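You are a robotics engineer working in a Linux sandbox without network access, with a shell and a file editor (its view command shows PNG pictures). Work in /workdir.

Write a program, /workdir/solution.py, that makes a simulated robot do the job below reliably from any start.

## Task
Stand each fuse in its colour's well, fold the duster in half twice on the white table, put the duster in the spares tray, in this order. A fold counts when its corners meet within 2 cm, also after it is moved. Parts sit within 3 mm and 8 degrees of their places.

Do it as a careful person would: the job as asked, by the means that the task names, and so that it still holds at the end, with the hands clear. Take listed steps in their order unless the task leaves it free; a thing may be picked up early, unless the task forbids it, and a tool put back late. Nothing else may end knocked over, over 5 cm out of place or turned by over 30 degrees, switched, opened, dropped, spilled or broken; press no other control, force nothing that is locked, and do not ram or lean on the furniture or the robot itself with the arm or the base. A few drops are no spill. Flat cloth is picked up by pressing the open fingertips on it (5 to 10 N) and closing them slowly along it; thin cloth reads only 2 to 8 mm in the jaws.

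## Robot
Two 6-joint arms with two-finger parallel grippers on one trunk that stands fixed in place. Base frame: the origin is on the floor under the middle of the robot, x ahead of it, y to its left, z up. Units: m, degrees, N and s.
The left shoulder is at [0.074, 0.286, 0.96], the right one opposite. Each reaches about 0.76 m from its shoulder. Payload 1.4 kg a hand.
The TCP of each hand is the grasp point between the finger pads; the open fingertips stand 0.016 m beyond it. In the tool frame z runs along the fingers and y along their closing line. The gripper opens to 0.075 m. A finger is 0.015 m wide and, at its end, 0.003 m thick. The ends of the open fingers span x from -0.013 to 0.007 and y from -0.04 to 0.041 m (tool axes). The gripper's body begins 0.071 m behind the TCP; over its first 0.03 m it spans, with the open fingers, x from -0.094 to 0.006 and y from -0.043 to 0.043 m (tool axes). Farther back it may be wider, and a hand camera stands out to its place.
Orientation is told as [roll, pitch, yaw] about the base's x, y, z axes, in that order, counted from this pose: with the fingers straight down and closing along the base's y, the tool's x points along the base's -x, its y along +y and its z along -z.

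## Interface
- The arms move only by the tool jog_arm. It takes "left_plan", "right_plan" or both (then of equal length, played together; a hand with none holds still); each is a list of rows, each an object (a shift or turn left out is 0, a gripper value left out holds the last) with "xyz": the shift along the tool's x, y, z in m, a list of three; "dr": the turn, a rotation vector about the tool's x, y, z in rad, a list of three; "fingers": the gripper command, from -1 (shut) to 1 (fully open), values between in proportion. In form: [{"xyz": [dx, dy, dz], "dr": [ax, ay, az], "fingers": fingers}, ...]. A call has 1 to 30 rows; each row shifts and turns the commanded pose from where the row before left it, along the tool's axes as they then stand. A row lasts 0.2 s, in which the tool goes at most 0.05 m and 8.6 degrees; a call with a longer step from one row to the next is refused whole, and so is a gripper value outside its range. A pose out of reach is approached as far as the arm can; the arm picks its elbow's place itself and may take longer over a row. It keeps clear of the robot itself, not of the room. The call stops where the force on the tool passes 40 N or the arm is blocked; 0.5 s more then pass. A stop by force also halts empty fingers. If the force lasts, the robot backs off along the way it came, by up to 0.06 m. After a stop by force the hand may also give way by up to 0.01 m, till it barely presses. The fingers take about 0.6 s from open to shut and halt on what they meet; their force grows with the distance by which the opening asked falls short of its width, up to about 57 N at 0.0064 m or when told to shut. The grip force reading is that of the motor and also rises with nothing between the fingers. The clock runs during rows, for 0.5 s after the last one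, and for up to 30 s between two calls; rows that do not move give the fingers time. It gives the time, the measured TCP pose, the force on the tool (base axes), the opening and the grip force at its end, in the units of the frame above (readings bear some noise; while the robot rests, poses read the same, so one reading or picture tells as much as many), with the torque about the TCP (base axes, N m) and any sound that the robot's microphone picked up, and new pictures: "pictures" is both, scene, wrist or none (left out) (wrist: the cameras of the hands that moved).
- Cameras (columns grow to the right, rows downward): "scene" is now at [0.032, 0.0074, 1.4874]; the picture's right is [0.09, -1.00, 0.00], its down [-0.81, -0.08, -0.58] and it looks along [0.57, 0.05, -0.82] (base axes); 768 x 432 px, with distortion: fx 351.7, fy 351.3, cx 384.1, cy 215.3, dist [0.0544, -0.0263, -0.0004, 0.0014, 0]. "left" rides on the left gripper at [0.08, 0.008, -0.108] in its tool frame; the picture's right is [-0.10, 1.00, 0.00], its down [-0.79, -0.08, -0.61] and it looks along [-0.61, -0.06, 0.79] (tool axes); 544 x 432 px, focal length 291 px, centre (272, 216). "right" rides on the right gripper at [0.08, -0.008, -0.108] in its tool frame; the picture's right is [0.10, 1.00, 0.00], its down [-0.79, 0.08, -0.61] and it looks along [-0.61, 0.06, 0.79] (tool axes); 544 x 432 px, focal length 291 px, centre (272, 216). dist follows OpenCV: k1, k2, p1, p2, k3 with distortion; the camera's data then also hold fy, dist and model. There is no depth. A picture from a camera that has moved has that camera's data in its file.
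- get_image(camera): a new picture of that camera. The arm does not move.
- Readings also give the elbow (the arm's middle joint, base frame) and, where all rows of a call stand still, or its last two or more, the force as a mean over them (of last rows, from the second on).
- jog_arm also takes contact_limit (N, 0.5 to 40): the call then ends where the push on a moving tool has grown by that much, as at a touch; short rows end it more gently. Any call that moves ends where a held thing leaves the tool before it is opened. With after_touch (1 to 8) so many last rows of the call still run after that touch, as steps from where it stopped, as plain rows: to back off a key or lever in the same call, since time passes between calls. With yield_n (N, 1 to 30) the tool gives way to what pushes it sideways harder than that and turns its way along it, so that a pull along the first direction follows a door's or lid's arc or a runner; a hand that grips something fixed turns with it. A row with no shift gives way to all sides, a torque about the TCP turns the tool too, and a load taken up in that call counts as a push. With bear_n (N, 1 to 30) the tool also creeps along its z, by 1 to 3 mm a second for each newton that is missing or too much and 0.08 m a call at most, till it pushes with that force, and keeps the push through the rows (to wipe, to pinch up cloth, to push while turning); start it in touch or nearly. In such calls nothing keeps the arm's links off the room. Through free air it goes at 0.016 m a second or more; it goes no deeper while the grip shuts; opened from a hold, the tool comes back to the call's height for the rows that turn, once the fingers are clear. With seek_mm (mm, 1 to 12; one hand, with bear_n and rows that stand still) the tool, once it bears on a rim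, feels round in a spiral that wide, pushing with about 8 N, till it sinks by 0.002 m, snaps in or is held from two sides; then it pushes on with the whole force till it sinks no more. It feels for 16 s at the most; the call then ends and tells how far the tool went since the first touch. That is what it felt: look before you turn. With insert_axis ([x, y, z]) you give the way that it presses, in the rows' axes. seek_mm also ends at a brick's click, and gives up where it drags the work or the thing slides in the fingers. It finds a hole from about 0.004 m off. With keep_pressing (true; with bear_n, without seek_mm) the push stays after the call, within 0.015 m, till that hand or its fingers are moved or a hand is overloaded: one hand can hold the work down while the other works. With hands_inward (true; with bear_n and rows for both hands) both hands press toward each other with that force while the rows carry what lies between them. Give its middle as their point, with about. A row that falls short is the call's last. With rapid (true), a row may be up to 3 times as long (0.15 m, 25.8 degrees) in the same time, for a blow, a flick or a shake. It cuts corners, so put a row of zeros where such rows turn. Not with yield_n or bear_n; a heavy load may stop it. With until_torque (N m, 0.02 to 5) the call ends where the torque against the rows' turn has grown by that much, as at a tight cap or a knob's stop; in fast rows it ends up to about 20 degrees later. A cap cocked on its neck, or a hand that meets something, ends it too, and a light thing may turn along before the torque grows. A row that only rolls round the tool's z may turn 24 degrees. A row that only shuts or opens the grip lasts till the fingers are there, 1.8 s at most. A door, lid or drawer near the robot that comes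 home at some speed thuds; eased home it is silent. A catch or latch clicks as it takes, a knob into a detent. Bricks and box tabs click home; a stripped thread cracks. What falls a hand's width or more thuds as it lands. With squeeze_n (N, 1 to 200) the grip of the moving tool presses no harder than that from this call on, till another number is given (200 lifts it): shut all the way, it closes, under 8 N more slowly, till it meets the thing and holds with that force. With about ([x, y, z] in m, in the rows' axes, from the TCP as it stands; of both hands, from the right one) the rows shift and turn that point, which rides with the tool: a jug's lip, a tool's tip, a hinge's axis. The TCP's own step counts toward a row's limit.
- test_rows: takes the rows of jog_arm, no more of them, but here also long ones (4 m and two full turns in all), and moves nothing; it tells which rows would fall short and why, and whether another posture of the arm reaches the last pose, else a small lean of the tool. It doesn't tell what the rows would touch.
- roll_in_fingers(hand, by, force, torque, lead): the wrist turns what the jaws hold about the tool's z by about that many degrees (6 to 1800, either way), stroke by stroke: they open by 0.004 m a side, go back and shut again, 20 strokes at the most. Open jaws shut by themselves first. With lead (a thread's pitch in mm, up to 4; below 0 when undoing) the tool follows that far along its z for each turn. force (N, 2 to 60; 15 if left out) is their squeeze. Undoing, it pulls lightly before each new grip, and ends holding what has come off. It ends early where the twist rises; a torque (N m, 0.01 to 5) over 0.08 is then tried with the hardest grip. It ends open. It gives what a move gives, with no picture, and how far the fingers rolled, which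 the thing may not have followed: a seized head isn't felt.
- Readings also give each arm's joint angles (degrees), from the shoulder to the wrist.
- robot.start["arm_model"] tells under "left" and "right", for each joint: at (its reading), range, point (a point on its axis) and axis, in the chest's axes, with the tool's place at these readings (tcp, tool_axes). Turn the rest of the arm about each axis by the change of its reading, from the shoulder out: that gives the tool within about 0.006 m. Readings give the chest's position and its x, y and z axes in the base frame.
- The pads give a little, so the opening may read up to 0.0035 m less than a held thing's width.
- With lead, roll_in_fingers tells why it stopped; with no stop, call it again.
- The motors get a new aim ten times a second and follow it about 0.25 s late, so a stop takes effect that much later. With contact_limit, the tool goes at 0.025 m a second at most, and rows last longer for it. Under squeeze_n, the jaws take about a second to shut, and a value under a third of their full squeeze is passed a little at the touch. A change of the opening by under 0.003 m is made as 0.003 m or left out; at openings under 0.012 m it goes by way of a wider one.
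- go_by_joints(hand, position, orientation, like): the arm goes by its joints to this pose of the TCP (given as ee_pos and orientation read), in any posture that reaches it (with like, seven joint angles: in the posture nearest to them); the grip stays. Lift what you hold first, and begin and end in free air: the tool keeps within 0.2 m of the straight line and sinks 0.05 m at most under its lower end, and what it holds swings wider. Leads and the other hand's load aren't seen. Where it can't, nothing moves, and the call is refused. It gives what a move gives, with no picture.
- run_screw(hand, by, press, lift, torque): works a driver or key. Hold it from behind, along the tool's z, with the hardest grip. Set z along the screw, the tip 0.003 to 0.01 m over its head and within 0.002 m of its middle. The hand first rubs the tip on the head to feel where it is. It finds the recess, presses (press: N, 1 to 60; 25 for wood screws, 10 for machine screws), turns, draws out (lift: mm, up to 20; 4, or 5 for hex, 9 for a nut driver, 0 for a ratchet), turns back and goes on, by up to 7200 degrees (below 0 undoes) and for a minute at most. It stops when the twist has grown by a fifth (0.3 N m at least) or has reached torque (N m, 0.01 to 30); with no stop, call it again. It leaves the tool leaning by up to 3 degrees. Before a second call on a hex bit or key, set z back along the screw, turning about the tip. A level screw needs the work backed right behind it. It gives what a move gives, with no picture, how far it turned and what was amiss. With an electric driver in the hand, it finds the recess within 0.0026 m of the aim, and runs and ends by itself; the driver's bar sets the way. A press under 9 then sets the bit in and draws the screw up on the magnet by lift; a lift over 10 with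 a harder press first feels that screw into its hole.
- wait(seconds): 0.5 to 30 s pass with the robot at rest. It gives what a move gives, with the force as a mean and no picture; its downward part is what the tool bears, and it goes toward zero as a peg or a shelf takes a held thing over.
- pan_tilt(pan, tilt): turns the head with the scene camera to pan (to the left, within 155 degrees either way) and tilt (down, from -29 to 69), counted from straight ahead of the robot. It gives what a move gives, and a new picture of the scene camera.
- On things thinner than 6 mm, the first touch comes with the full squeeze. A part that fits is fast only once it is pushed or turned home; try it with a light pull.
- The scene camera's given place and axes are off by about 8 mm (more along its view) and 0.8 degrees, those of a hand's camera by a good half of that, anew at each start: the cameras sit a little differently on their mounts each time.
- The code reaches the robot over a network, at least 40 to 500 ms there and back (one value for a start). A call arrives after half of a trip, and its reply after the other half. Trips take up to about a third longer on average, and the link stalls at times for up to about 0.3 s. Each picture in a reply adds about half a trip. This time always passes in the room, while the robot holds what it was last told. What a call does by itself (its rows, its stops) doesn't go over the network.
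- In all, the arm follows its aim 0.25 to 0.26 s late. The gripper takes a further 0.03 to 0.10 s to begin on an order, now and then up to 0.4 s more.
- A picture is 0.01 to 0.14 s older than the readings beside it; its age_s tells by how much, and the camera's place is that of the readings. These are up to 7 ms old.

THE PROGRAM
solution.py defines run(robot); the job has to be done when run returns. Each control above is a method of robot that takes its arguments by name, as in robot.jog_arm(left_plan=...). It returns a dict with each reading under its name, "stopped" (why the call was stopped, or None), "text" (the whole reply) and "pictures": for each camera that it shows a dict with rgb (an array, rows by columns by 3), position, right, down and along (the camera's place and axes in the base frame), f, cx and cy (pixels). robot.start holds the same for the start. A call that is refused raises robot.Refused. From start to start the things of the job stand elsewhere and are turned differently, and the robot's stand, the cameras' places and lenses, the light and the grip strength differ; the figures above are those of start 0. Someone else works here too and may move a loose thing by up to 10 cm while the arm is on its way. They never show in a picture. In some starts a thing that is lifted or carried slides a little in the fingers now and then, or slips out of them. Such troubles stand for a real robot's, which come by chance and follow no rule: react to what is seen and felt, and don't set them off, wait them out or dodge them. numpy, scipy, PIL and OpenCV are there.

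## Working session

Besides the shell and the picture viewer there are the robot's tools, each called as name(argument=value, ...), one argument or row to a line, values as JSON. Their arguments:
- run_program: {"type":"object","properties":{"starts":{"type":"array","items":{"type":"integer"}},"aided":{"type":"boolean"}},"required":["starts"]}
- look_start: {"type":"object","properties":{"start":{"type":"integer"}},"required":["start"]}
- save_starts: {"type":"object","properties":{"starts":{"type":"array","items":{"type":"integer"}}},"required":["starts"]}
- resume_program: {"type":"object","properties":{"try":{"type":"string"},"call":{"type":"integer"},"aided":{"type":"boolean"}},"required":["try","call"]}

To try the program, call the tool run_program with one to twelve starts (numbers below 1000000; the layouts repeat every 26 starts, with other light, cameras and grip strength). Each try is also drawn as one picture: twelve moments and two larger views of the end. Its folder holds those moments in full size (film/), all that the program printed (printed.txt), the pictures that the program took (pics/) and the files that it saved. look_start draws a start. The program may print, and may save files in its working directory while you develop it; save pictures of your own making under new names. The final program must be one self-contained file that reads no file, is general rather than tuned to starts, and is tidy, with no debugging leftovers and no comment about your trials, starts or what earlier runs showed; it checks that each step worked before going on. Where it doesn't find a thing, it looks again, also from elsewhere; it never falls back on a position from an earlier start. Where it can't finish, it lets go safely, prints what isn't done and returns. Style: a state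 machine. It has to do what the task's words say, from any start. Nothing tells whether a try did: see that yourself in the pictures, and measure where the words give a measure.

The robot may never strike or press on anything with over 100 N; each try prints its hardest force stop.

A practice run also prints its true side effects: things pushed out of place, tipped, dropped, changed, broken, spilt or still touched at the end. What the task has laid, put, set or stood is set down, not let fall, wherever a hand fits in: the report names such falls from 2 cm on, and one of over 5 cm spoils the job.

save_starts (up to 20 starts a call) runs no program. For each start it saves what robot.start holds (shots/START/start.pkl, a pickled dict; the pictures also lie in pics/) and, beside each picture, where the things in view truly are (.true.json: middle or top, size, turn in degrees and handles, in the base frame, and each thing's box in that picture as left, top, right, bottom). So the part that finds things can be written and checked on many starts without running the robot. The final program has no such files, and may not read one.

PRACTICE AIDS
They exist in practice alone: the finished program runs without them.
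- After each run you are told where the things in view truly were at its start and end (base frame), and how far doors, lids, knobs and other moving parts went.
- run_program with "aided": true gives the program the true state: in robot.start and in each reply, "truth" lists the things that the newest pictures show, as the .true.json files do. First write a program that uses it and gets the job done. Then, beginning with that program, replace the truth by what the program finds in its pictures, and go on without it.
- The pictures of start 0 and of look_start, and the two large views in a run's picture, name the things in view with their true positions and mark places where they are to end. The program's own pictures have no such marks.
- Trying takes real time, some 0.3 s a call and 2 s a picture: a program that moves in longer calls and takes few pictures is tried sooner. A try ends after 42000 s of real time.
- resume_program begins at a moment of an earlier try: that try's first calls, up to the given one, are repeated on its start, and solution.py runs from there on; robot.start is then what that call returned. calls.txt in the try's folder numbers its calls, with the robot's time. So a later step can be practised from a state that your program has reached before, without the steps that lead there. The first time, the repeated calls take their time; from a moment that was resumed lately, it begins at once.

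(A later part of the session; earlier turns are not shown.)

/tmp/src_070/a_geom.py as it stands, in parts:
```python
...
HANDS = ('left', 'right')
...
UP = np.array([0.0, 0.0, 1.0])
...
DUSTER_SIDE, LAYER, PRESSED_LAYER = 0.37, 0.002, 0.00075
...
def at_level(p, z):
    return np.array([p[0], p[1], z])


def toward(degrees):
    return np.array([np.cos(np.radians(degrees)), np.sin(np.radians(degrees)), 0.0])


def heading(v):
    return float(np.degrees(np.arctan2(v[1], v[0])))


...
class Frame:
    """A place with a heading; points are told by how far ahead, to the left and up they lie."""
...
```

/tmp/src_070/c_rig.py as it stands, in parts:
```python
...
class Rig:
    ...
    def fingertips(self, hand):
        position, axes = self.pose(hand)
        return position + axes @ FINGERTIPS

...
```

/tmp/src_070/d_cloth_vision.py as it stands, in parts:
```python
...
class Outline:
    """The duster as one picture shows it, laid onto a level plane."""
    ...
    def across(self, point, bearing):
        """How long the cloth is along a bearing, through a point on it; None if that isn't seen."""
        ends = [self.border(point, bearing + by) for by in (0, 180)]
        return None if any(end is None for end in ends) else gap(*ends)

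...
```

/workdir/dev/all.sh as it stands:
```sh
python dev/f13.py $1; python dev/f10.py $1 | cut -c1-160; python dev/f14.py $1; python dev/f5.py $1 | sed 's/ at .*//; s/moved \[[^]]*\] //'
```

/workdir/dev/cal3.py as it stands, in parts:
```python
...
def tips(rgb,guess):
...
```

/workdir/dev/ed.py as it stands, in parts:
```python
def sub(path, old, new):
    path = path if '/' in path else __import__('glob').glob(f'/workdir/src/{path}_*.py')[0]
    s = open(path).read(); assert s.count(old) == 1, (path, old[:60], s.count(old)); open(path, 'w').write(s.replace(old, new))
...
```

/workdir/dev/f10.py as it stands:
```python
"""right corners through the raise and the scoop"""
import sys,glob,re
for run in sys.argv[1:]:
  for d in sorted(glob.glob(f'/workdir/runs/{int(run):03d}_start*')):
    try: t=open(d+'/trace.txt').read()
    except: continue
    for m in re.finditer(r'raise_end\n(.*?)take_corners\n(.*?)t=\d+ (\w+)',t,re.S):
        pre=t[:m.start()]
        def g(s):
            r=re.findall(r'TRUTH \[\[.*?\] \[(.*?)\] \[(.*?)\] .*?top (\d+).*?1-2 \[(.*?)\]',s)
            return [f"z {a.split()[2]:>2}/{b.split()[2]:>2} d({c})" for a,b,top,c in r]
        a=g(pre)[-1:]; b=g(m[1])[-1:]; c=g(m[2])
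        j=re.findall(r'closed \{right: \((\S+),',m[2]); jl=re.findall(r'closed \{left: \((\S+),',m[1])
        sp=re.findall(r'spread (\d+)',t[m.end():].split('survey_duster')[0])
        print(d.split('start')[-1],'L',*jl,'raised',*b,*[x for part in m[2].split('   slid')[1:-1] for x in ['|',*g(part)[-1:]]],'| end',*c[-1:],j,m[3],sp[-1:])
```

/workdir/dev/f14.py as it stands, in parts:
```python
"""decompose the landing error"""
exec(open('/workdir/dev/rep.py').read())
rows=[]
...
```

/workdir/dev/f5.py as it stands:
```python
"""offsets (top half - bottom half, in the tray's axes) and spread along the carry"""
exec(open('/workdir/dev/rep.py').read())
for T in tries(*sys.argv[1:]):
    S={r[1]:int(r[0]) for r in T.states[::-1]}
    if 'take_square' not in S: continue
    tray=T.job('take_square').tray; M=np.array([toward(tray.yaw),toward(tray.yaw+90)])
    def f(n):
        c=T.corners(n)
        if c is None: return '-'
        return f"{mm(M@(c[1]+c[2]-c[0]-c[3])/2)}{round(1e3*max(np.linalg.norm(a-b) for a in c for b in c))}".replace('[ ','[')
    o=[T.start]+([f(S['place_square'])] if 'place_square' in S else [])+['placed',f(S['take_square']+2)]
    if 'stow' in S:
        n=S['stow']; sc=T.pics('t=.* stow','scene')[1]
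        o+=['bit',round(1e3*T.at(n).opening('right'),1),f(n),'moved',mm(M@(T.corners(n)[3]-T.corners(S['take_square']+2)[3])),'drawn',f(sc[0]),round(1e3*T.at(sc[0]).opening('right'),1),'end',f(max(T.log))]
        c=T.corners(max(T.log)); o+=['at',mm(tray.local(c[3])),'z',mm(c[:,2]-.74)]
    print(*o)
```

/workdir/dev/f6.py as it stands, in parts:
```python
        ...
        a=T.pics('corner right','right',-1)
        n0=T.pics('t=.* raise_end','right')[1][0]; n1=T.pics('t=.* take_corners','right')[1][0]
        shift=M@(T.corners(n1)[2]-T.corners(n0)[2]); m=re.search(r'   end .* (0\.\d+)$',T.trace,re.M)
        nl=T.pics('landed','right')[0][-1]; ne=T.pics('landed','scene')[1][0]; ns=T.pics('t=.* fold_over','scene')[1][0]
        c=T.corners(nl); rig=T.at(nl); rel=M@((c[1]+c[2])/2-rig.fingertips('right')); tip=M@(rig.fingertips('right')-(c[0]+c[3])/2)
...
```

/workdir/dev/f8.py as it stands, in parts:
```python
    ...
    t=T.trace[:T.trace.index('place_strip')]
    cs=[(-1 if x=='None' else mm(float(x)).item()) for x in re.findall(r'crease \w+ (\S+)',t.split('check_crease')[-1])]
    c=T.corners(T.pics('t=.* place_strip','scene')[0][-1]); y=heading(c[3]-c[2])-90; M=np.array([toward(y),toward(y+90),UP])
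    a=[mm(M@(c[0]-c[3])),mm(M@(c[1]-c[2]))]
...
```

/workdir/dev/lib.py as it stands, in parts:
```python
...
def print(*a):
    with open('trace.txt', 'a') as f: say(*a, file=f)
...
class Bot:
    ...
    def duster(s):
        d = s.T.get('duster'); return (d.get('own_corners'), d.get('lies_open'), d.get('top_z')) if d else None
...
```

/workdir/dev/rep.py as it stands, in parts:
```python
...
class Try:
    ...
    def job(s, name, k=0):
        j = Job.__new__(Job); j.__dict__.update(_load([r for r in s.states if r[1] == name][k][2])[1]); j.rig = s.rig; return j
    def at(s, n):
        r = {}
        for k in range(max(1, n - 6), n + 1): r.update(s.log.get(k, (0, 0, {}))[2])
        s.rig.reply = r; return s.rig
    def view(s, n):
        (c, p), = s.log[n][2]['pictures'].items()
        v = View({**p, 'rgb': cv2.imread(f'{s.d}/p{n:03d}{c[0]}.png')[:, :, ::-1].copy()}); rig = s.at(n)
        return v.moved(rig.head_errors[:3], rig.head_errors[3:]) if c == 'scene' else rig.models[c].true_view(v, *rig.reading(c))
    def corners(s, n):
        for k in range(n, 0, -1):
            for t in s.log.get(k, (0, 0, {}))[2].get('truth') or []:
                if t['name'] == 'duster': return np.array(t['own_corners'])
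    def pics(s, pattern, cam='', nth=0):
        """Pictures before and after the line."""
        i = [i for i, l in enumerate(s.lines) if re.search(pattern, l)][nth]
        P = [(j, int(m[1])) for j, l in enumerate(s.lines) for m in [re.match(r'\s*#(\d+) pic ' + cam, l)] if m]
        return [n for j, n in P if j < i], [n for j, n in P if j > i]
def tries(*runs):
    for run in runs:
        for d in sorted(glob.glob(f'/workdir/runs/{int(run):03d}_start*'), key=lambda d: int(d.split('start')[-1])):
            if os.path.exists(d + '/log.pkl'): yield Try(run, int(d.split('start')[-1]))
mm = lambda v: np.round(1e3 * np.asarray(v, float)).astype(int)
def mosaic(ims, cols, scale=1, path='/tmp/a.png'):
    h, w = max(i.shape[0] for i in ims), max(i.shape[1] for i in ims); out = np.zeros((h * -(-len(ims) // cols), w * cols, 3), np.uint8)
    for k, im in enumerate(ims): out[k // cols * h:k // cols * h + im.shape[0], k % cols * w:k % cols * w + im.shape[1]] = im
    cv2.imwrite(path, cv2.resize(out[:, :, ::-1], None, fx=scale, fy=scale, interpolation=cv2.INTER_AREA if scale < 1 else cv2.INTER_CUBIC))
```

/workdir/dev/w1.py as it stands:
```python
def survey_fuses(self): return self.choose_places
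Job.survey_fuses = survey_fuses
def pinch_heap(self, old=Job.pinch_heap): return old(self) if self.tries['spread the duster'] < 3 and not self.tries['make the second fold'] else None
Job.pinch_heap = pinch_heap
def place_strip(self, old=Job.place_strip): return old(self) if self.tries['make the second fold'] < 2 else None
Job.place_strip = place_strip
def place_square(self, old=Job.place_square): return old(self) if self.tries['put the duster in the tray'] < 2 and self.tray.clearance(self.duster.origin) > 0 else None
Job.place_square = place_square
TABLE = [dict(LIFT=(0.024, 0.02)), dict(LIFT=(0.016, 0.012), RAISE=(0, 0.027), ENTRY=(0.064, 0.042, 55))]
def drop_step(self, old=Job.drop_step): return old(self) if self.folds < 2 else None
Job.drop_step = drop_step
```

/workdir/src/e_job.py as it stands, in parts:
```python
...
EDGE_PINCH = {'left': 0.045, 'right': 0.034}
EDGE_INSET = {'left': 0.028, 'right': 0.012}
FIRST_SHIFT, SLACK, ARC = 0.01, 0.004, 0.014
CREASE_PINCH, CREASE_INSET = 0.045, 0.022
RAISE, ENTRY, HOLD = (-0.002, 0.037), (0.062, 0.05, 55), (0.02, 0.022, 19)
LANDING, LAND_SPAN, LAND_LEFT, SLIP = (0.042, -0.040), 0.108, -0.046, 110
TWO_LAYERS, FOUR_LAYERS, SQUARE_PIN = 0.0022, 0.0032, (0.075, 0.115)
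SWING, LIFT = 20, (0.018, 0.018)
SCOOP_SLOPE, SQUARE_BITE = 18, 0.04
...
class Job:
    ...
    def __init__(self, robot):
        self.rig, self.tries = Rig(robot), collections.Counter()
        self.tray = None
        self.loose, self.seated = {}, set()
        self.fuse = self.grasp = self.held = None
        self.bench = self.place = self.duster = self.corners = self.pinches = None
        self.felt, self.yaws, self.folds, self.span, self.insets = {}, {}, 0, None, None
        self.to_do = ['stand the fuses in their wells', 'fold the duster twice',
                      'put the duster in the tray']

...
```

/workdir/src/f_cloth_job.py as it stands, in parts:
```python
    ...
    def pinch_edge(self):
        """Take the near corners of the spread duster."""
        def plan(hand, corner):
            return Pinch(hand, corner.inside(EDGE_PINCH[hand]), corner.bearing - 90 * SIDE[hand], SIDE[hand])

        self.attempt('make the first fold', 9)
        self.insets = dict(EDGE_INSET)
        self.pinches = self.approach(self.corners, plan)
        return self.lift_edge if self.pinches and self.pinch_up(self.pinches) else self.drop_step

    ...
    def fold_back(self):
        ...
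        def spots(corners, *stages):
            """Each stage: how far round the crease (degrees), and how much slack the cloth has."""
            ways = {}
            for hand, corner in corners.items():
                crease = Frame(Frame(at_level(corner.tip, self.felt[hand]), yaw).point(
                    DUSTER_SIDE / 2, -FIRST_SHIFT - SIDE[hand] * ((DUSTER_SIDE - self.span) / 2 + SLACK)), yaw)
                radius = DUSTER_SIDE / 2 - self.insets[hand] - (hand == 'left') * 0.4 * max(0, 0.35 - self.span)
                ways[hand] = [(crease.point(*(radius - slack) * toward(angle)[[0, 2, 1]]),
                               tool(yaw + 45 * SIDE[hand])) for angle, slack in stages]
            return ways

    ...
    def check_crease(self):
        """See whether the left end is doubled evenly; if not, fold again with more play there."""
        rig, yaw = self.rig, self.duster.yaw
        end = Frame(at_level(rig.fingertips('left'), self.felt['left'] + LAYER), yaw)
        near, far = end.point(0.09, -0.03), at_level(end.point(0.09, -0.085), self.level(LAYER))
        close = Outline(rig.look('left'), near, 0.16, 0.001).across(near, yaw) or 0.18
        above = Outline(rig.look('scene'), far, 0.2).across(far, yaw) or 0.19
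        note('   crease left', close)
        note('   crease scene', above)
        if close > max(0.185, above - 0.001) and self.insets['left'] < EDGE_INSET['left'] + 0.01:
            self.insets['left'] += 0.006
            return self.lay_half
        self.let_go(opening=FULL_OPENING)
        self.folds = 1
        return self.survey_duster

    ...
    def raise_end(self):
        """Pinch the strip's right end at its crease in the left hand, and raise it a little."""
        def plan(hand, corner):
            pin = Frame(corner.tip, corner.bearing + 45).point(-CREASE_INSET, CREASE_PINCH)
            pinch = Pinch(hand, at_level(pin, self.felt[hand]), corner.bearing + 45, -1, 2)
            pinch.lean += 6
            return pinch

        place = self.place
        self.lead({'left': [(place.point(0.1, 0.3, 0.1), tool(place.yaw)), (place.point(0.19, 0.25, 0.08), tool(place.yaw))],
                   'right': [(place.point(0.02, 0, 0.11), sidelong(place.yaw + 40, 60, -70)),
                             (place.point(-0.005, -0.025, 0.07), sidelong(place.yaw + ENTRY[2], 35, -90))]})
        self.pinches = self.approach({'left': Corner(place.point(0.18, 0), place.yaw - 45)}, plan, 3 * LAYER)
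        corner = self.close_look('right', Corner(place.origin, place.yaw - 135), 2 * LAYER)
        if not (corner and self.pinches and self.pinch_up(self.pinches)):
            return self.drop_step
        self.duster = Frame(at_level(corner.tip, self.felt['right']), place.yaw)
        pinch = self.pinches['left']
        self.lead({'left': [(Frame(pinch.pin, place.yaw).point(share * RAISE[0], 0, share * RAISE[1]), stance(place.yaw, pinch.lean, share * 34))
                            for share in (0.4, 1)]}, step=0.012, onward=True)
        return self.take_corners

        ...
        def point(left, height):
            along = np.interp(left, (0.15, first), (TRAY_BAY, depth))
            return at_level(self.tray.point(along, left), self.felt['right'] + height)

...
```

View /tmp/a.png

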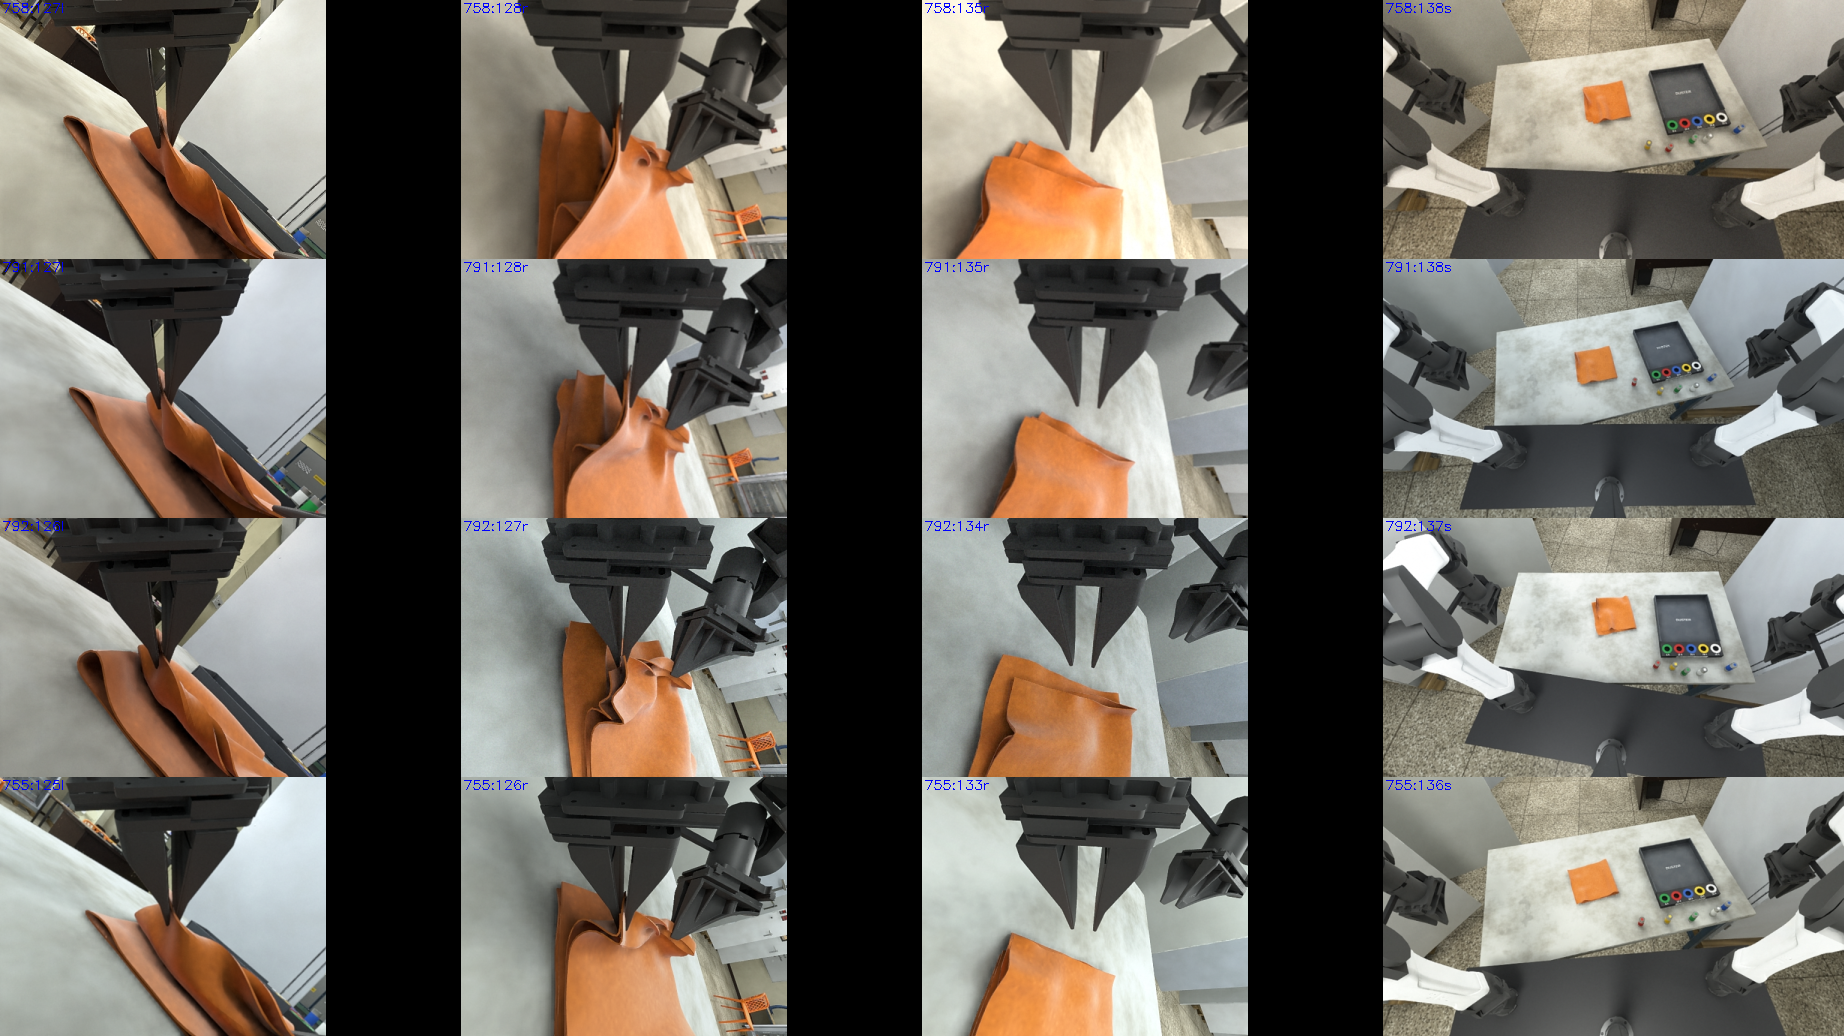

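```bash
cd /workdir && cat dev/f13.py; for s in 755 757 798 794 759 791 758 792; do echo $s $(sed -n '/pinch_edge/,/fold_back/p' runs/073_start$s/trace.txt | grep "closed\|taut\|corner left" | cut -c1-90); done; python - <<'E'
exec(open('/workdir/dev/rep.py').read())
ims=[]
for s in (755,798,794,759,791,758):
    T=Try(73,s)
    for n in (T.pics('t=.* pinch_edge','left',-1)[1][0],T.pics('crease left','left')[0][-1],T.pics('t=.* place_strip','left')[1][0]):
        im=T.view(n).rgb[::-1,::-1][60:380,60:480].copy(); cv2.putText(im,f'{s}:{n}',(2,14),0,0.5,(0,0,255),1); ims.append(im)
mosaic(ims,6,0.72)
E
```

```text
"""fold 1: movement of the free corners after 'laid' against the result"""
import sys,glob,re,numpy as np
rows=[]
for run in sys.argv[1:]:
  for d in sorted(glob.glob(f'/workdir/runs/{int(run):03d}_start*')):
    try: t=open(d+'/trace.txt').read().split('place_strip')[0]
    except: continue
    if '\nlaid' not in t: continue
    i=t.rindex('\nlaid'); pre,post=t[:i],t[i:]
    C=lambda s:[np.array(re.findall(r'-?\d+',m),float).reshape(4,3) for m in re.findall(r'TRUTH (\[\[.*?\]\])',s)]
    a=C(pre)[-1]; b=C(post)
    if len(b)<3: continue
    s={h:(re.findall(r'corner %s \(\[.*?\], \[(\S+) (\S+)'%h,post) or [('99','99')])[0] for h in('left','right')}
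    o=re.findall(r'0-3 \[(\S+) (\S+) .*?1-2 \[(\S+) (\S+)',post)[-1]
    e=a[3]-a[2]; n=e/np.linalg.norm(e); lat=((a[0]+a[1])/2-(a[2]+a[3])/2)@n
    rows.append([int(o[0]),int(o[1]),int(o[2]),int(o[3]),int(d.split('start')[-1]),*(b[1][[3,2],0]-a[[3,2],0]),int(s['left'][0]),int(s['right'][0]),lat,int(re.findall(r'taut (\d+)',pre)[-1])])
print('   L d,l   R d,l  start  moved L R  seen L R  lateral span')
for r in sorted(rows): print(' '.join(f'{int(x):4d}' for x in r))
755 corner left ([301.3 357 738.9], [-4 -12 0], 0, 0.9377) closed {left: (1.7, 0, [-10 5 -0]), right: (1.7, 0, [-2 -6 0])} taut 330 (1.7, 1.7)
757 corner left ([315.3 361.3 736.7], [-11 -11 0], 3, 0.9359) closed {left: (1.6, 0, [-10 6 -0]), right: (1.4, 0, [-4 -9 0])} taut 337 (1.6, 1.4)
798 corner left ([308.1 373 734], [-17 -2 0], 0, 0.9702) closed {left: (1.8, 0, [-10 7 0]), right: (1.6, 0, [-3 -8 -1])} taut 341 (1.6, 1.6)
794 corner left ([276.5 379.3 728.5], [-12 -14 0], 0, 0.9381) closed {left: (1.9, 0, [-9 7 -1]), right: (1.5, 0, [-4 -7 -1])} taut 340 (1.5, 1.5)
759 corner left ([301.3 392.1 732.7], [-22 -5 0], -3, 0.9049) closed {left: (1.9, 0, [-8 7 -0]), right: (2.2, 0, [-5 -6 -0])} taut 344 (1.9, 1.9)
791 corner left ([289 365.4 732.8], [-3 -16 0], 0, 0.9682) closed {left: (1.7, 0, [-10 7 -1]), right: (1.7, 0, [-5 -10 -0])} taut 341 (1.7, 1.7)
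758 corner left ([295.5 380.9 733.1], [-8 -17 0], 0, 0.9716) closed {left: (1.9, 0, [-11 8 -0]), right: (1.5, 0, [-4 -8 -0])} taut 336 (1.5, 1.5)
792 corner left ([321.6 409.5 739.7], [-3 3 0], -3, 0.9325) closed {left: (1.7, 0, [-12 4 1]), right: (1.7, 0, [-4 -4 1])} taut 339 (1.7, 1.5)
```

View /tmp/a.png

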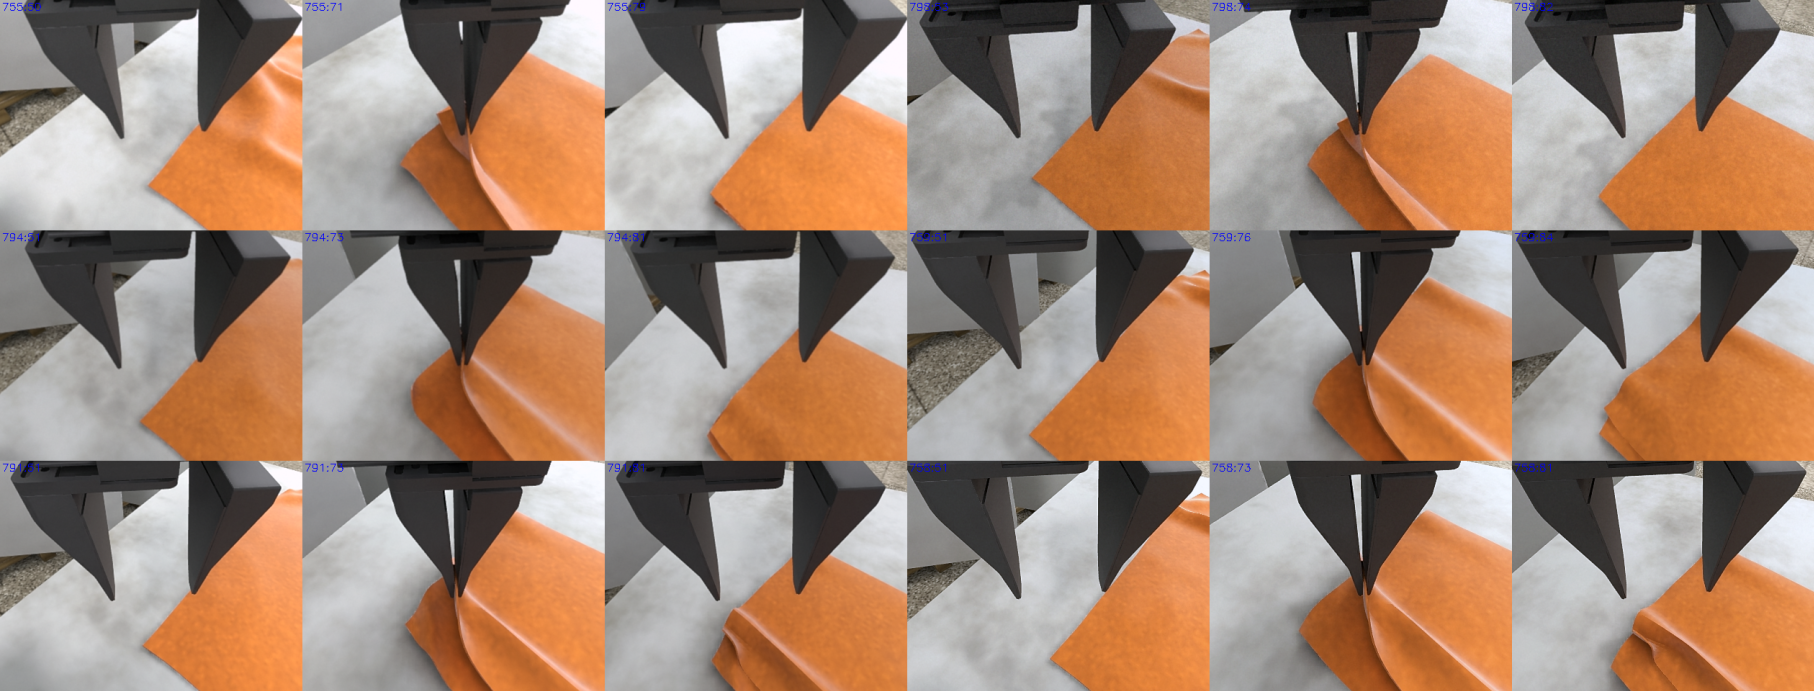

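```bash
cd /workdir && cat > dev/f15.py <<'E'
"""fold 1: bottom lengths at both ends, hand positions against true corners"""
exec(open('/workdir/dev/rep.py').read())
rows=[]
for T in tries(*sys.argv[1:]):
    if 'place_strip' not in T.trace: continue
    try:
        pre=T.trace[:T.trace.index(' place_strip')]; k=pre.count('crease left')-1
        n=T.pics('crease left','left',k)[0][-1]; ns=T.pics('t=.* place_strip','scene')[0][-1]
        c=T.corners(n); rig=T.at(n); tips={h:rig.fingertips(h) for h in HANDS}; e=T.corners(ns); yaw=heading(e[3]-e[2])-90; M=np.array([toward(yaw),toward(yaw+90),UP])
        v=T.view(ns); o=Outline(v,at_level((e[2]+e[3])/2+0.09*toward(yaw),T.job('place_strip').tray.table+0.003),0.35,0.001)
        w=[o.across(Frame(e[i],yaw).point(0.09,s),yaw) or 0 for i,s in((3,-0.04),(3,-0.185),(2,0.04))]
        cl=[float(x) for x in re.findall(r'crease \w+ (\S+)',pre)[-2:]]
        rows.append([*mm(M@(e[0]-e[3])),*mm(M@(e[1]-e[2]))[:2],T.start,k,*mm(w),*mm(cl),*mm(M@(tips['left']-c[3])),*mm(M@(c[0]-tips['left'])),*mm(M@(tips['right']-c[2])),*mm(M@(c[1]-tips['right'])),int(re.findall(r'taut (\d+)',pre)[-1]),int(re.findall(r' top (\d+)',pre)[-1])])
    except Exception as ex: print(T.start,repr(ex))
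print(' 0-3        | 1-2     |start k| widths L M R| close above| L tip-c3   | c0-tip      | R tip-c2    | c1-tip     | span top')
for r in sorted(rows): print('%3d %3d %3d | %3d %3d | %d %d | %d %d %d | %d %d | %3d %3d %3d | %3d %3d %3d | %3d %3d %3d | %3d %3d %3d | %d %d'%tuple(r))
E
python dev/f15.py 68 69 70 73
```

```text
 0-3        | 1-2     |start k| widths L M R| close above| L tip-c3   | c0-tip      | R tip-c2    | c1-tip     | span top
-19  -9   4 |   9   0 | 664 0 | 200 197 193 | 184 188 |  17  -7  16 |  21   1  23 |  21  10  20 |   6   4  16 | 356 19
-17 -13   3 |   3   2 | 706 0 | 192 194 189 | 186 183 |  43 -18  22 |   2  10  18 |  23   6  22 |   1   4  12 | 344 19
 -5   5   6 |   5   7 | 762 0 | 192 189 190 | 183 187 |  36 -16  10 |   3   3   1 |  23  17  26 |   2   0  11 | 337 16
 -4  -3  12 |  12   6 | 628 0 | 191 192 193 | 181 190 |  40 -19   9 |   4  11  19 |  25  16  21 |  -1   2  16 | 338 22
 -4   6   5 |   2   9 | 728 0 | 191 190 190 | 178 188 |  23  -3   8 |  24   5  21 |  16  28  21 |  13   1  16 | 338 17
 -4   9   7 |   1   8 | 737 0 | 191 192 191 | 181 192 |  41 -21   9 |  11  16  21 |   9  20  18 |  13   0  16 | 331 19
 -3   2   3 |  13   0 | 710 0 | 191 191 192 | 178 188 |  38 -13  16 |   1   0   1 |  26  20  24 |   4  -2  10 | 338 15
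 -3   3   5 |   4   5 | 760 0 | 188 188 188 | 178 186 |  15  -7   9 |  30   5  19 |  14  28  24 |  12 -13  13 | 335 16
 -3   7  14 |  11   2 | 661 0 | 189 191 193 | 180 190 |  39 -19   9 |   5  20  19 |  24   6  21 |   8   9  14 | 340 27
 -2   2   2 |   4   3 | 734 0 | 185 186 185 | 175 185 |  16 -10  17 |  26   3  21 |   9  15  21 |   9  -6  13 | 349 10
 -1   4   3 |   5   9 | 630 0 | 195 194 192 | 183 194 |  23  -8  18 |  25   2  19 |  14  31  18 |  10 -13  15 | 336 12
 -1   4   4 |   6   4 | 798 0 | 186 184 185 | 180 184 |  16 -13  17 |  30   8  22 |  14  19  23 |  13  -6  13 | 341 12
 -1   5   4 |  10   4 | 729 0 | 191 191 193 | 182 191 |  32 -17   2 |   8  11  21 |  19  12  24 |   2  -3   9 | 344 19
 -1   5   8 |   5   5 | 687 0 | 191 191 191 | 182 190 |  43 -26  19 |   8  21  19 |  13   9  22 |   9   8  17 | 337 12
 -1   6   2 |   2  10 | 731 1 | 187 190 189 | 182 188 |  56 -23  20 |  -1  17  18 |  25   9  22 |  -5   8   9 | 343 11
 -1   6   3 |  13   3 | 668 0 | 188 188 192 | 180 186 |  15 -13  18 |  29  11  18 |  15  15  29 |  11  -7   6 | 344 18
 -1   7   2 |  10   4 | 685 0 | 184 185 188 | 180 183 |  42 -22  24 |   3  13  10 |  10   7  27 |  10   3   5 | 341 15
  0   1   5 |   9   3 | 669 0 | 192 191 191 | 182 191 |  44 -14  19 |  -4   2  15 |  33   9  16 | -11  -2  15 | 346 12
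  0   3   1 |   3   5 | 733 1 | 191 191 189 | 185 190 |  27 -15  21 |  22   7  21 |   6  14  20 |  11  -4  12 | 344 9
  0   3   5 |   7   5 | 690 0 | 188 188 188 | 180 187 |  17 -10  17 |  28   2  20 |   6  23  22 |  18  -9  12 | 339 15
  0   4   5 |   7   5 | 688 1 | 187 189 190 | 182 187 |  32 -19  18 |  26   9  18 |   5  19  26 |  22  -5   8 | 336 12
  0   5   4 |   1   6 | 703 0 | 192 192 193 | 177 192 |  39 -11  12 |  -2  10  17 |  22   9  26 |  -2   3   9 | 347 14
  0   6   2 |   4   8 | 659 0 | 190 191 191 | 182 189 |  41 -27  13 |  12  19  18 |  11  19  22 |  12  -3   9 | 333 12
  1   2   9 |   5   6 | 738 1 | 190 192 190 | 181 190 |  48 -25  15 |   6  15  24 |  18  13  19 |   7   3  25 | 336 12
  1   5  25 |   8   7 | 757 0 | 188 189 190 | 184 189 |  37 -17  17 |   9  15  22 |  15  15  19 |   5  -3   9 | 337 26
  1   6   5 |   5   5 | 707 0 | 189 188 188 | 180 188 |  21 -11  18 |  21   6  19 |   7  15  26 |  10  -4   9 | 345 12
  2   5   8 |   6   6 | 755 0 | 187 188 187 | 180 188 |  43 -20  18 |   9  12  19 |  17  24  20 |   4  -4  20 | 330 13
  4   2  -2 |   5   6 | 794 0 | 189 187 188 | 174 186 |  11 -11   4 |  31   5  25 |   7  18  18 |  19  -4  19 | 340 14
  7  -1  15 |  15   5 | 662 2 | 187 189 192 | 187 186 |  38 -13  14 |  19   7  16 |   7  10  27 |  18  -1   6 | 345 18
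  8   6  -1 |  -1  13 | 708 2 | 188 189 186 | 181 188 |  30   0   6 |  22   0  19 |  21  11  25 |   1  -3  10 | 361 19
 10   0  18 |   9   4 | 789 0 | 192 192 192 | 186 190 |  41 -24  24 |  -6   6  10 |  13   3  23 |   8   5   7 | 345 19
 11   2   7 |   4   4 | 629 0 | 184 184 186 | 176 182 |  23 -18  17 |  24   6  24 |  14  20  17 |  16  -8  25 | 338 17
 11   2  13 |   6   5 | 632 0 | 189 189 191 | 179 187 |  31 -18  20 |   5   1   5 |  22  10  22 |   3  -3  12 | 346 14
 12   5   5 |   4   6 | 694 0 | 187 186 187 | 184 186 |   8 -19  14 |  37  11  23 |   1  18  20 |  19  -5  13 | 341 17
 13   5   5 |   2   6 | 625 0 | 188 188 187 | 176 185 |  41 -20  19 |   4   8  20 |  20  11  23 |   0  -1  13 | 345 17
 14  -2  22 |   1   3 | 792 0 | 176 188 187 | 184 179 |  26 -17  22 |  23   9  15 |   3  15  28 |  20  -4   9 | 339 23
 14  10   5 |   1   6 | 735 0 | 192 190 190 | 181 188 |  34 -20  17 |   9  15  22 |  12   3  22 |   8   7   8 | 347 16
 16   6   8 |   3   7 | 739 0 | 186 184 185 | 179 182 |  40 -31  17 |   6  20  22 |  21   6  19 |   7   8  19 | 339 18
 16  10   1 |  13   6 | 695 2 | 195 194 198 | 196 194 |  66  -7  19 |   2   4  16 |  32  22  21 |  -6  -9  12 | 340 17
 16  12   5 |  -1   9 | 759 0 | 188 185 188 | 179 184 |  19 -11  17 |  27   7  23 |   5  14  21 |  13  -4  15 | 344 16
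 17   7   4 |   0   9 | 732 0 | 193 190 190 | 183 189 |  36 -24  19 |  13  14  21 |  13  13  20 |   4  -1  12 | 341 17
 20   2   7 |   4   6 | 736 0 | 192 190 190 | 178 187 |  32 -19  12 |   7   1   8 |  21  17  16 |   5  -4  20 | 338 18
 20   6   6 |   3   7 | 705 0 | 184 186 187 | 179 186 |  41 -18   9 |   2  13  19 |  22  14  23 |   0   0  11 | 339 23
 20   6  15 |   3   9 | 791 0 | 193 193 192 | 178 191 |  41 -23   9 |   2  18  22 |  18   6  15 |   2  12  14 | 341 25
 25  -1  13 |   1  10 | 627 0 | 190 190 187 | 180 189 |  45 -23  11 |  -2  13  20 |  30  13  20 |  -3   4  14 | 339 25
 26   9   6 |   1  15 | 730 0 | 189 189 187 | 100 185 |  18 -21   9 |  26   6  30 |   4  13   5 |  14   7  38 | 339 25
 28  -3  21 |   3  13 | 758 0 | 190 188 189 | 179 188 |  39 -23  18 |  11  12  24 |  19  17  15 |   0   2  19 | 336 25
```

```bash
cd /workdir && cat > dev/f16.py <<'E'
"""corner in the right jaws at closing, with the rig's offset taken out"""
exec(open('/workdir/dev/rep.py').read())
M=np.array([toward(15),toward(105),UP]); R=[]
print('start | offset  | raised c2-flat| drawn| tip-flat    | c1-tip      | c2-tip      | fin     spread')
for T in tries(*sys.argv[1:]):
    if 'landed' not in T.trace: continue
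    try:
        k=T.trace[:T.trace.index('landed')].count(' take_corners')-1
        j=T.job('take_corners',k); n0=T.pics('t=.* take_corners','right',k)[0][-1]; n1=T.pics('t=.* take_corners','right',k)[1][0]; n2=T.pics('t=.* fold_over','right')[0][-1]
        c0=T.corners(n0); near=np.array([min((M@c0[1])[0],(M@c0[2])[0]),min((M@c0[1])[1],(M@c0[2])[1]),0.74])
        off=M@j.duster.origin-near; c=T.corners(n2); tip=M@T.at(n2).fingertips('right')-off
        e=T.corners(T.pics('landed','scene')[1][0])
        r=[T.start,*mm(off)[:2],*mm(M@T.corners(n1)[2]-near),mm(float(re.findall(r'   end .* (0\.\d+)$',T.trace,re.M)[k])),*mm(tip-near),*mm(M@c[1]-tip),*mm(M@c[2]-tip),*mm(M@(e[1]+e[2]-e[0]-e[3])/2)[:2],mm(max(np.linalg.norm(a-b) for a in e for b in e))]
        R.append(r); print('%5d | %3d %3d | %3d %3d %3d | %3d | %3d %3d %3d | %3d %3d %3d | %3d %3d %3d | %3d %3d  %d'%tuple(r))
    except Exception as ex: print(T.start,repr(ex))
print(np.round(np.mean(R,0)).astype(int)[1:]); print(np.round(np.std(R,0)).astype(int)[1:])
E
python dev/f16.py 63; python dev/f16.py 70;  python dev/f16.py 73
```

```text
start | offset  | raised c2-flat| drawn| tip-flat    | c1-tip      | c2-tip      | fin     spread
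391 IndexError('list index out of range')
394 IndexError('list index out of range')
396 IndexError('list index out of range')
399 IndexError('list index out of range')
402 IndexError('list index out of range')
408 IndexError('list index out of range')
419 IndexError('list index out of range')
421 IndexError('list index out of range')
424 IndexError('list index out of range')
427 IndexError('list index out of range')
430 IndexError('list index out of range')
435 IndexError('list index out of range')
start | offset  | raised c2-flat| drawn| tip-flat    | c1-tip      | c2-tip      | fin     spread
  728 | -18  10 |  25  -8   1 |  22 |  51  24  24 | -27 -17   9 | -31 -23  10 |   1  17  21
  729 |  -1   5 |  30  -9   1 |  25 |  51  26  19 | -21 -13   9 | -30 -12  12 |   7   6  13
  730 | -25   4 |  29 -13  18 |  24 |  50  23  15 | -20 -24  11 | -23 -34  11 |   3   5  13
  731 |   0  -4 |  23  -8   4 |  21 |  47  23  15 | -31 -12  17 | -31 -22  16 |  -4   1  10
  732 |  -6   3 |  36 -13   1 |  27 |  55  25  21 | -25 -21  12 | -35  -5  11 | -11   6  20
  733 | -13  12 |  22  -8   2 |  21 |  49  25  17 | -27 -20  15 | -31 -25  15 |   3  -6  10
  734 |  -8  11 |  16  -5   6 |  19 |  46  23  16 | -25 -22  14 | -29 -25  14 |   0  12  14
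  735 | -13  -3 |  24  -6   1 |  19 |  48  23  21 | -24 -15   8 | -32  -5   9 |  -1  19  27
  736 |  -4   2 |  28 -10   1 |  23 |  50  23  23 | -25 -16  10 | -35   4   2 |  -3   4  11
  737 | -16   5 |  31  -5   1 |  24 |  51  24  18 | -24 -17  11 | -33  -5  12 |  11 -33  57
  738 |  -7  -1 |  29  -5   1 |  22 |  50  22  18 | -24 -15   9 | -33   0  10 |   6   7  16
  739 |  -8  -7 |  33  -9   1 |  25 |  53  24  20 | -24 -11   8 | -31  -1 -12 |  -9  -6  30
[-10   3  27  -8   3  23  50  24  19 -25 -17  11 -31 -13   9   0   3  20]
[ 7  6  5  3  5  2  2  1  3  3  4  3  3 12  7  6 13 13]
start | offset  | raised c2-flat| drawn| tip-flat    | c1-tip      | c2-tip      | fin     spread
  755 |  -6  11 |  21  -4   1 |  20 |  46  22  26 | -27   0   9 | -30 -14  11 |   5  20  24
  757 |  -6   7 |  26  -9  18 |  24 |  50  25  28 | -20 -12   8 | -27 -21  11 |   0  16  37
  758 |  -5   2 |  27 -14  12 |  30 |  57  24  27 | -36  -1  16 | -37 -16  16 | -20 -30  47
  759 | -11  13 |  25 -10   1 |  19 |  42  24  21 | -21 -11  11 | -22 -21  12 |   9   6  23
  760 |  -7  17 |  18  -5   1 |  18 |  43  21  20 | -23  -6  12 | -27 -15  14 |   1  12  22
  762 |  -4   2 |  22 -11  13 |  27 |  51  23  28 | -27 -13  12 | -31 -22  14 |  -3  -7  13
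  789 | -10  -3 |  32  -8   1 |  22 |  47  25  33 | -27 -14  14 | -29 -19  15 |   2  15  19
  791 |  -8  -8 |  22  -9   5 |  22 |  47  25  37 | -34  -2  12 | -37 -11  12 | -13 -11  26
  792 | -18  10 |  15  -4   1 |  16 |  40  24  38 | -31  16  12 | -37   4   6 |   9 -19  25
  794 | -15  12 |  25 -12   1 |  21 |  47  24  37 | -27 -16  13 | -31 -20  13 |  -1  -3  7
  798 | -10  12 |  22  -7   1 |  21 |  46  26  38 | -32  -2  13 | -36  -5  13 |  -4 -15  19
[ -9   7  23  -8   5  22  47  24  30 -28  -6  12 -31 -15  12  -1  -1  24]
[ 4  7  4  3  6  4  4  1  6  5  9  2  5  8  3  8 16 10]
numpy/_core/fromnumeric.py:3860: RuntimeWarning: Mean of empty slice.
  return _methods._mean(a, axis=axis, dtype=dtype,
numpy/_core/_methods.py:144: RuntimeWarning: invalid value encountered in scalar divide
  ret = ret.dtype.type(ret / rcount)
/workdir/dev/f16.py:16: RuntimeWarning: invalid value encountered in cast
  print(np.round(np.mean(R,0)).astype(int)[1:]); print(np.round(np.std(R,0)).astype(int)[1:])
Traceback (most recent call last):
  File "/workdir/dev/f16.py", line 16, in <module>
    print(np.round(np.mean(R,0)).astype(int)[1:]); print(np.round(np.std(R,0)).astype(int)[1:])
          ~~~~~~~~~~~~~~~~~~~~~~~~~~~~~~~~~~^^^^
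IndexError: invalid index to scalar variable.
```

```bash
cd /workdir && PYTHONPATH=dev python - <<'E'
from ed import *
sub('f',"""                radius = DUSTER_SIDE / 2 - self.insets[hand] - (hand == 'left') * 0.4 * max(0, 0.35 - self.span)
                ways[hand] = [(crease.point(*(radius - slack) * toward(angle)[[0, 2, 1]]),""",
"""                radius = DUSTER_SIDE / 2 - EDGE_INSET[hand] - (hand == 'left') * 0.4 * max(0, 0.35 - self.span)
                play = self.play * (hand == 'left')
                ways[hand] = [(crease.point(*(radius - slack - np.interp(angle, (150, 167), (play, 0))) * toward(angle)[[0, 2, 1]]),""")
sub('f',"self.insets = dict(EDGE_INSET)","self.play = PLAY")
sub('f',"""self.insets['left'] < EDGE_INSET['left'] + 0.01:
            self.insets['left'] += 0.006""","""self.play < PLAY + 0.01:
            self.play += 0.006""")
sub('e',"self.span, self.insets = ","self.span, self.play = ")
sub('e',"EDGE_INSET = {'left': 0.028, 'right': 0.012}","EDGE_INSET, PLAY = {'left': 0.018, 'right': 0.012}, 0.01")
sub('e',"(-0.002, 0.037), (0.062, 0.05, 55)","(-0.001, 0.032), (0.063, 0.046, 55)")
sub('e',"(0.018, 0.018)","(0.018, 0)")
s=open('dev/w1.py').read()
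import re
s=re.sub(r'TABLE = .*',"TABLE = [dict(), dict(LIFT=(0.02, 0.004), EDGE_INSET={'left': 0.012, 'right': 0.012}, PLAY=0.016)]",s)
open('dev/w1.py','w').write(s)
open('dev/all.sh','w').write("python dev/f15.py $1; python dev/f10.py $1 | cut -c1-160; python dev/f16.py $1; python dev/f14.py $1; python dev/f5.py $1 | sed 's/ at .*//; s/moved \\[[^]]*\\] //'\n")
E
python dev/build.py extra=w1 && V=0 timeout 600 python dev/mock.py 3 c | tail -2;  grep -v "arrive\|pic" runs/073_start799/trace.txt | sed 's/ top.*//' | cut -c1-140 | tail -42 | head -32
```

```text
1993 lines
The job is done.
time 6.3237199783325195
TRUTH [[407 265 1] [388 136 28] [448 76 1] [572 302 1]]
TRUTH [[407 265 1] [388 136 28] [448 76 1] [572 302 0]]
   pressed {left: ([-2.8 -1.7 3.8], 11.3), right: ([-4.5 -3.3 0.5], 11.1)}
   pressed {left: ([-3.2 -1.1 5], 4.8), right: ([-4.7 -3.7 1.2], 11)}
TRUTH [[407 264 1] [388 136 28] [447 81 20] [565 276 0]]
   closed {left: (2.3, 8, [-2 -1 0]), right: (2.3, 24, [-6 2 -0])}
#40 t=81 lift_heap
TRUTH [[407 264 1] [387 136 27] [448 80 37] [569 278 23]]
TRUTH [[415 255 1] [373 133 18] [453 32 182] [442 315 148]]
#42 t=86 spread
TRUTH [[244 366 60] [249 20 92] [296 6 417] [294 343 385]]
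TRUTH [[272 379 2] [383 52 2] [621 14 58] [611 349 21]]
TRUTH [[272 379 2] [383 52 2] [660 16 2] [646 374 6]]
#46 t=99 survey_duster
survey [0.3045 0.0171 0.739] 1.728 size 0.3726 0.3657 0.9353
#49 t=108 pinch_heap
  #51 ! right hand out of reach, approached as far as the arm can: row 4 (row 4: the arm would meet the robot's body; short by 0.021 m and 2
  corner left ([654.4 389.7 743.9], [-19 4 0], 6, 0.7779)
  corner right None
#53 t=117 drop_step
#55 t=121 survey_duster
survey [0.3044 0.0172 0.739] 1.728 size 0.3727 0.3656 0.9352
#58 t=131 pinch_heap
  #60 ! right hand out of reach, approached as far as the arm can: row 1 (row 1: the arm would meet the robot's body; short by 0.011 m and 6
  corner left ([653.1 394.2 743.9], [-18 9 0], 6, 0.8575)
  corner right None
#62 t=140 drop_step
#64 t=145 survey_duster
  #66 ! right hand out of reach, approached as far as the arm can: row 4 (row 4: the arm would meet the robot's body; short by 0.03 m and 4.
survey [0.3449 0.0454 0.739] 1.743 size 0.3315 0.3385 1.013
#67 t=151 pinch_edge
  corner left ([286.3 380.1 743.9], [-6 -1 0], 0, 0.9571)
```

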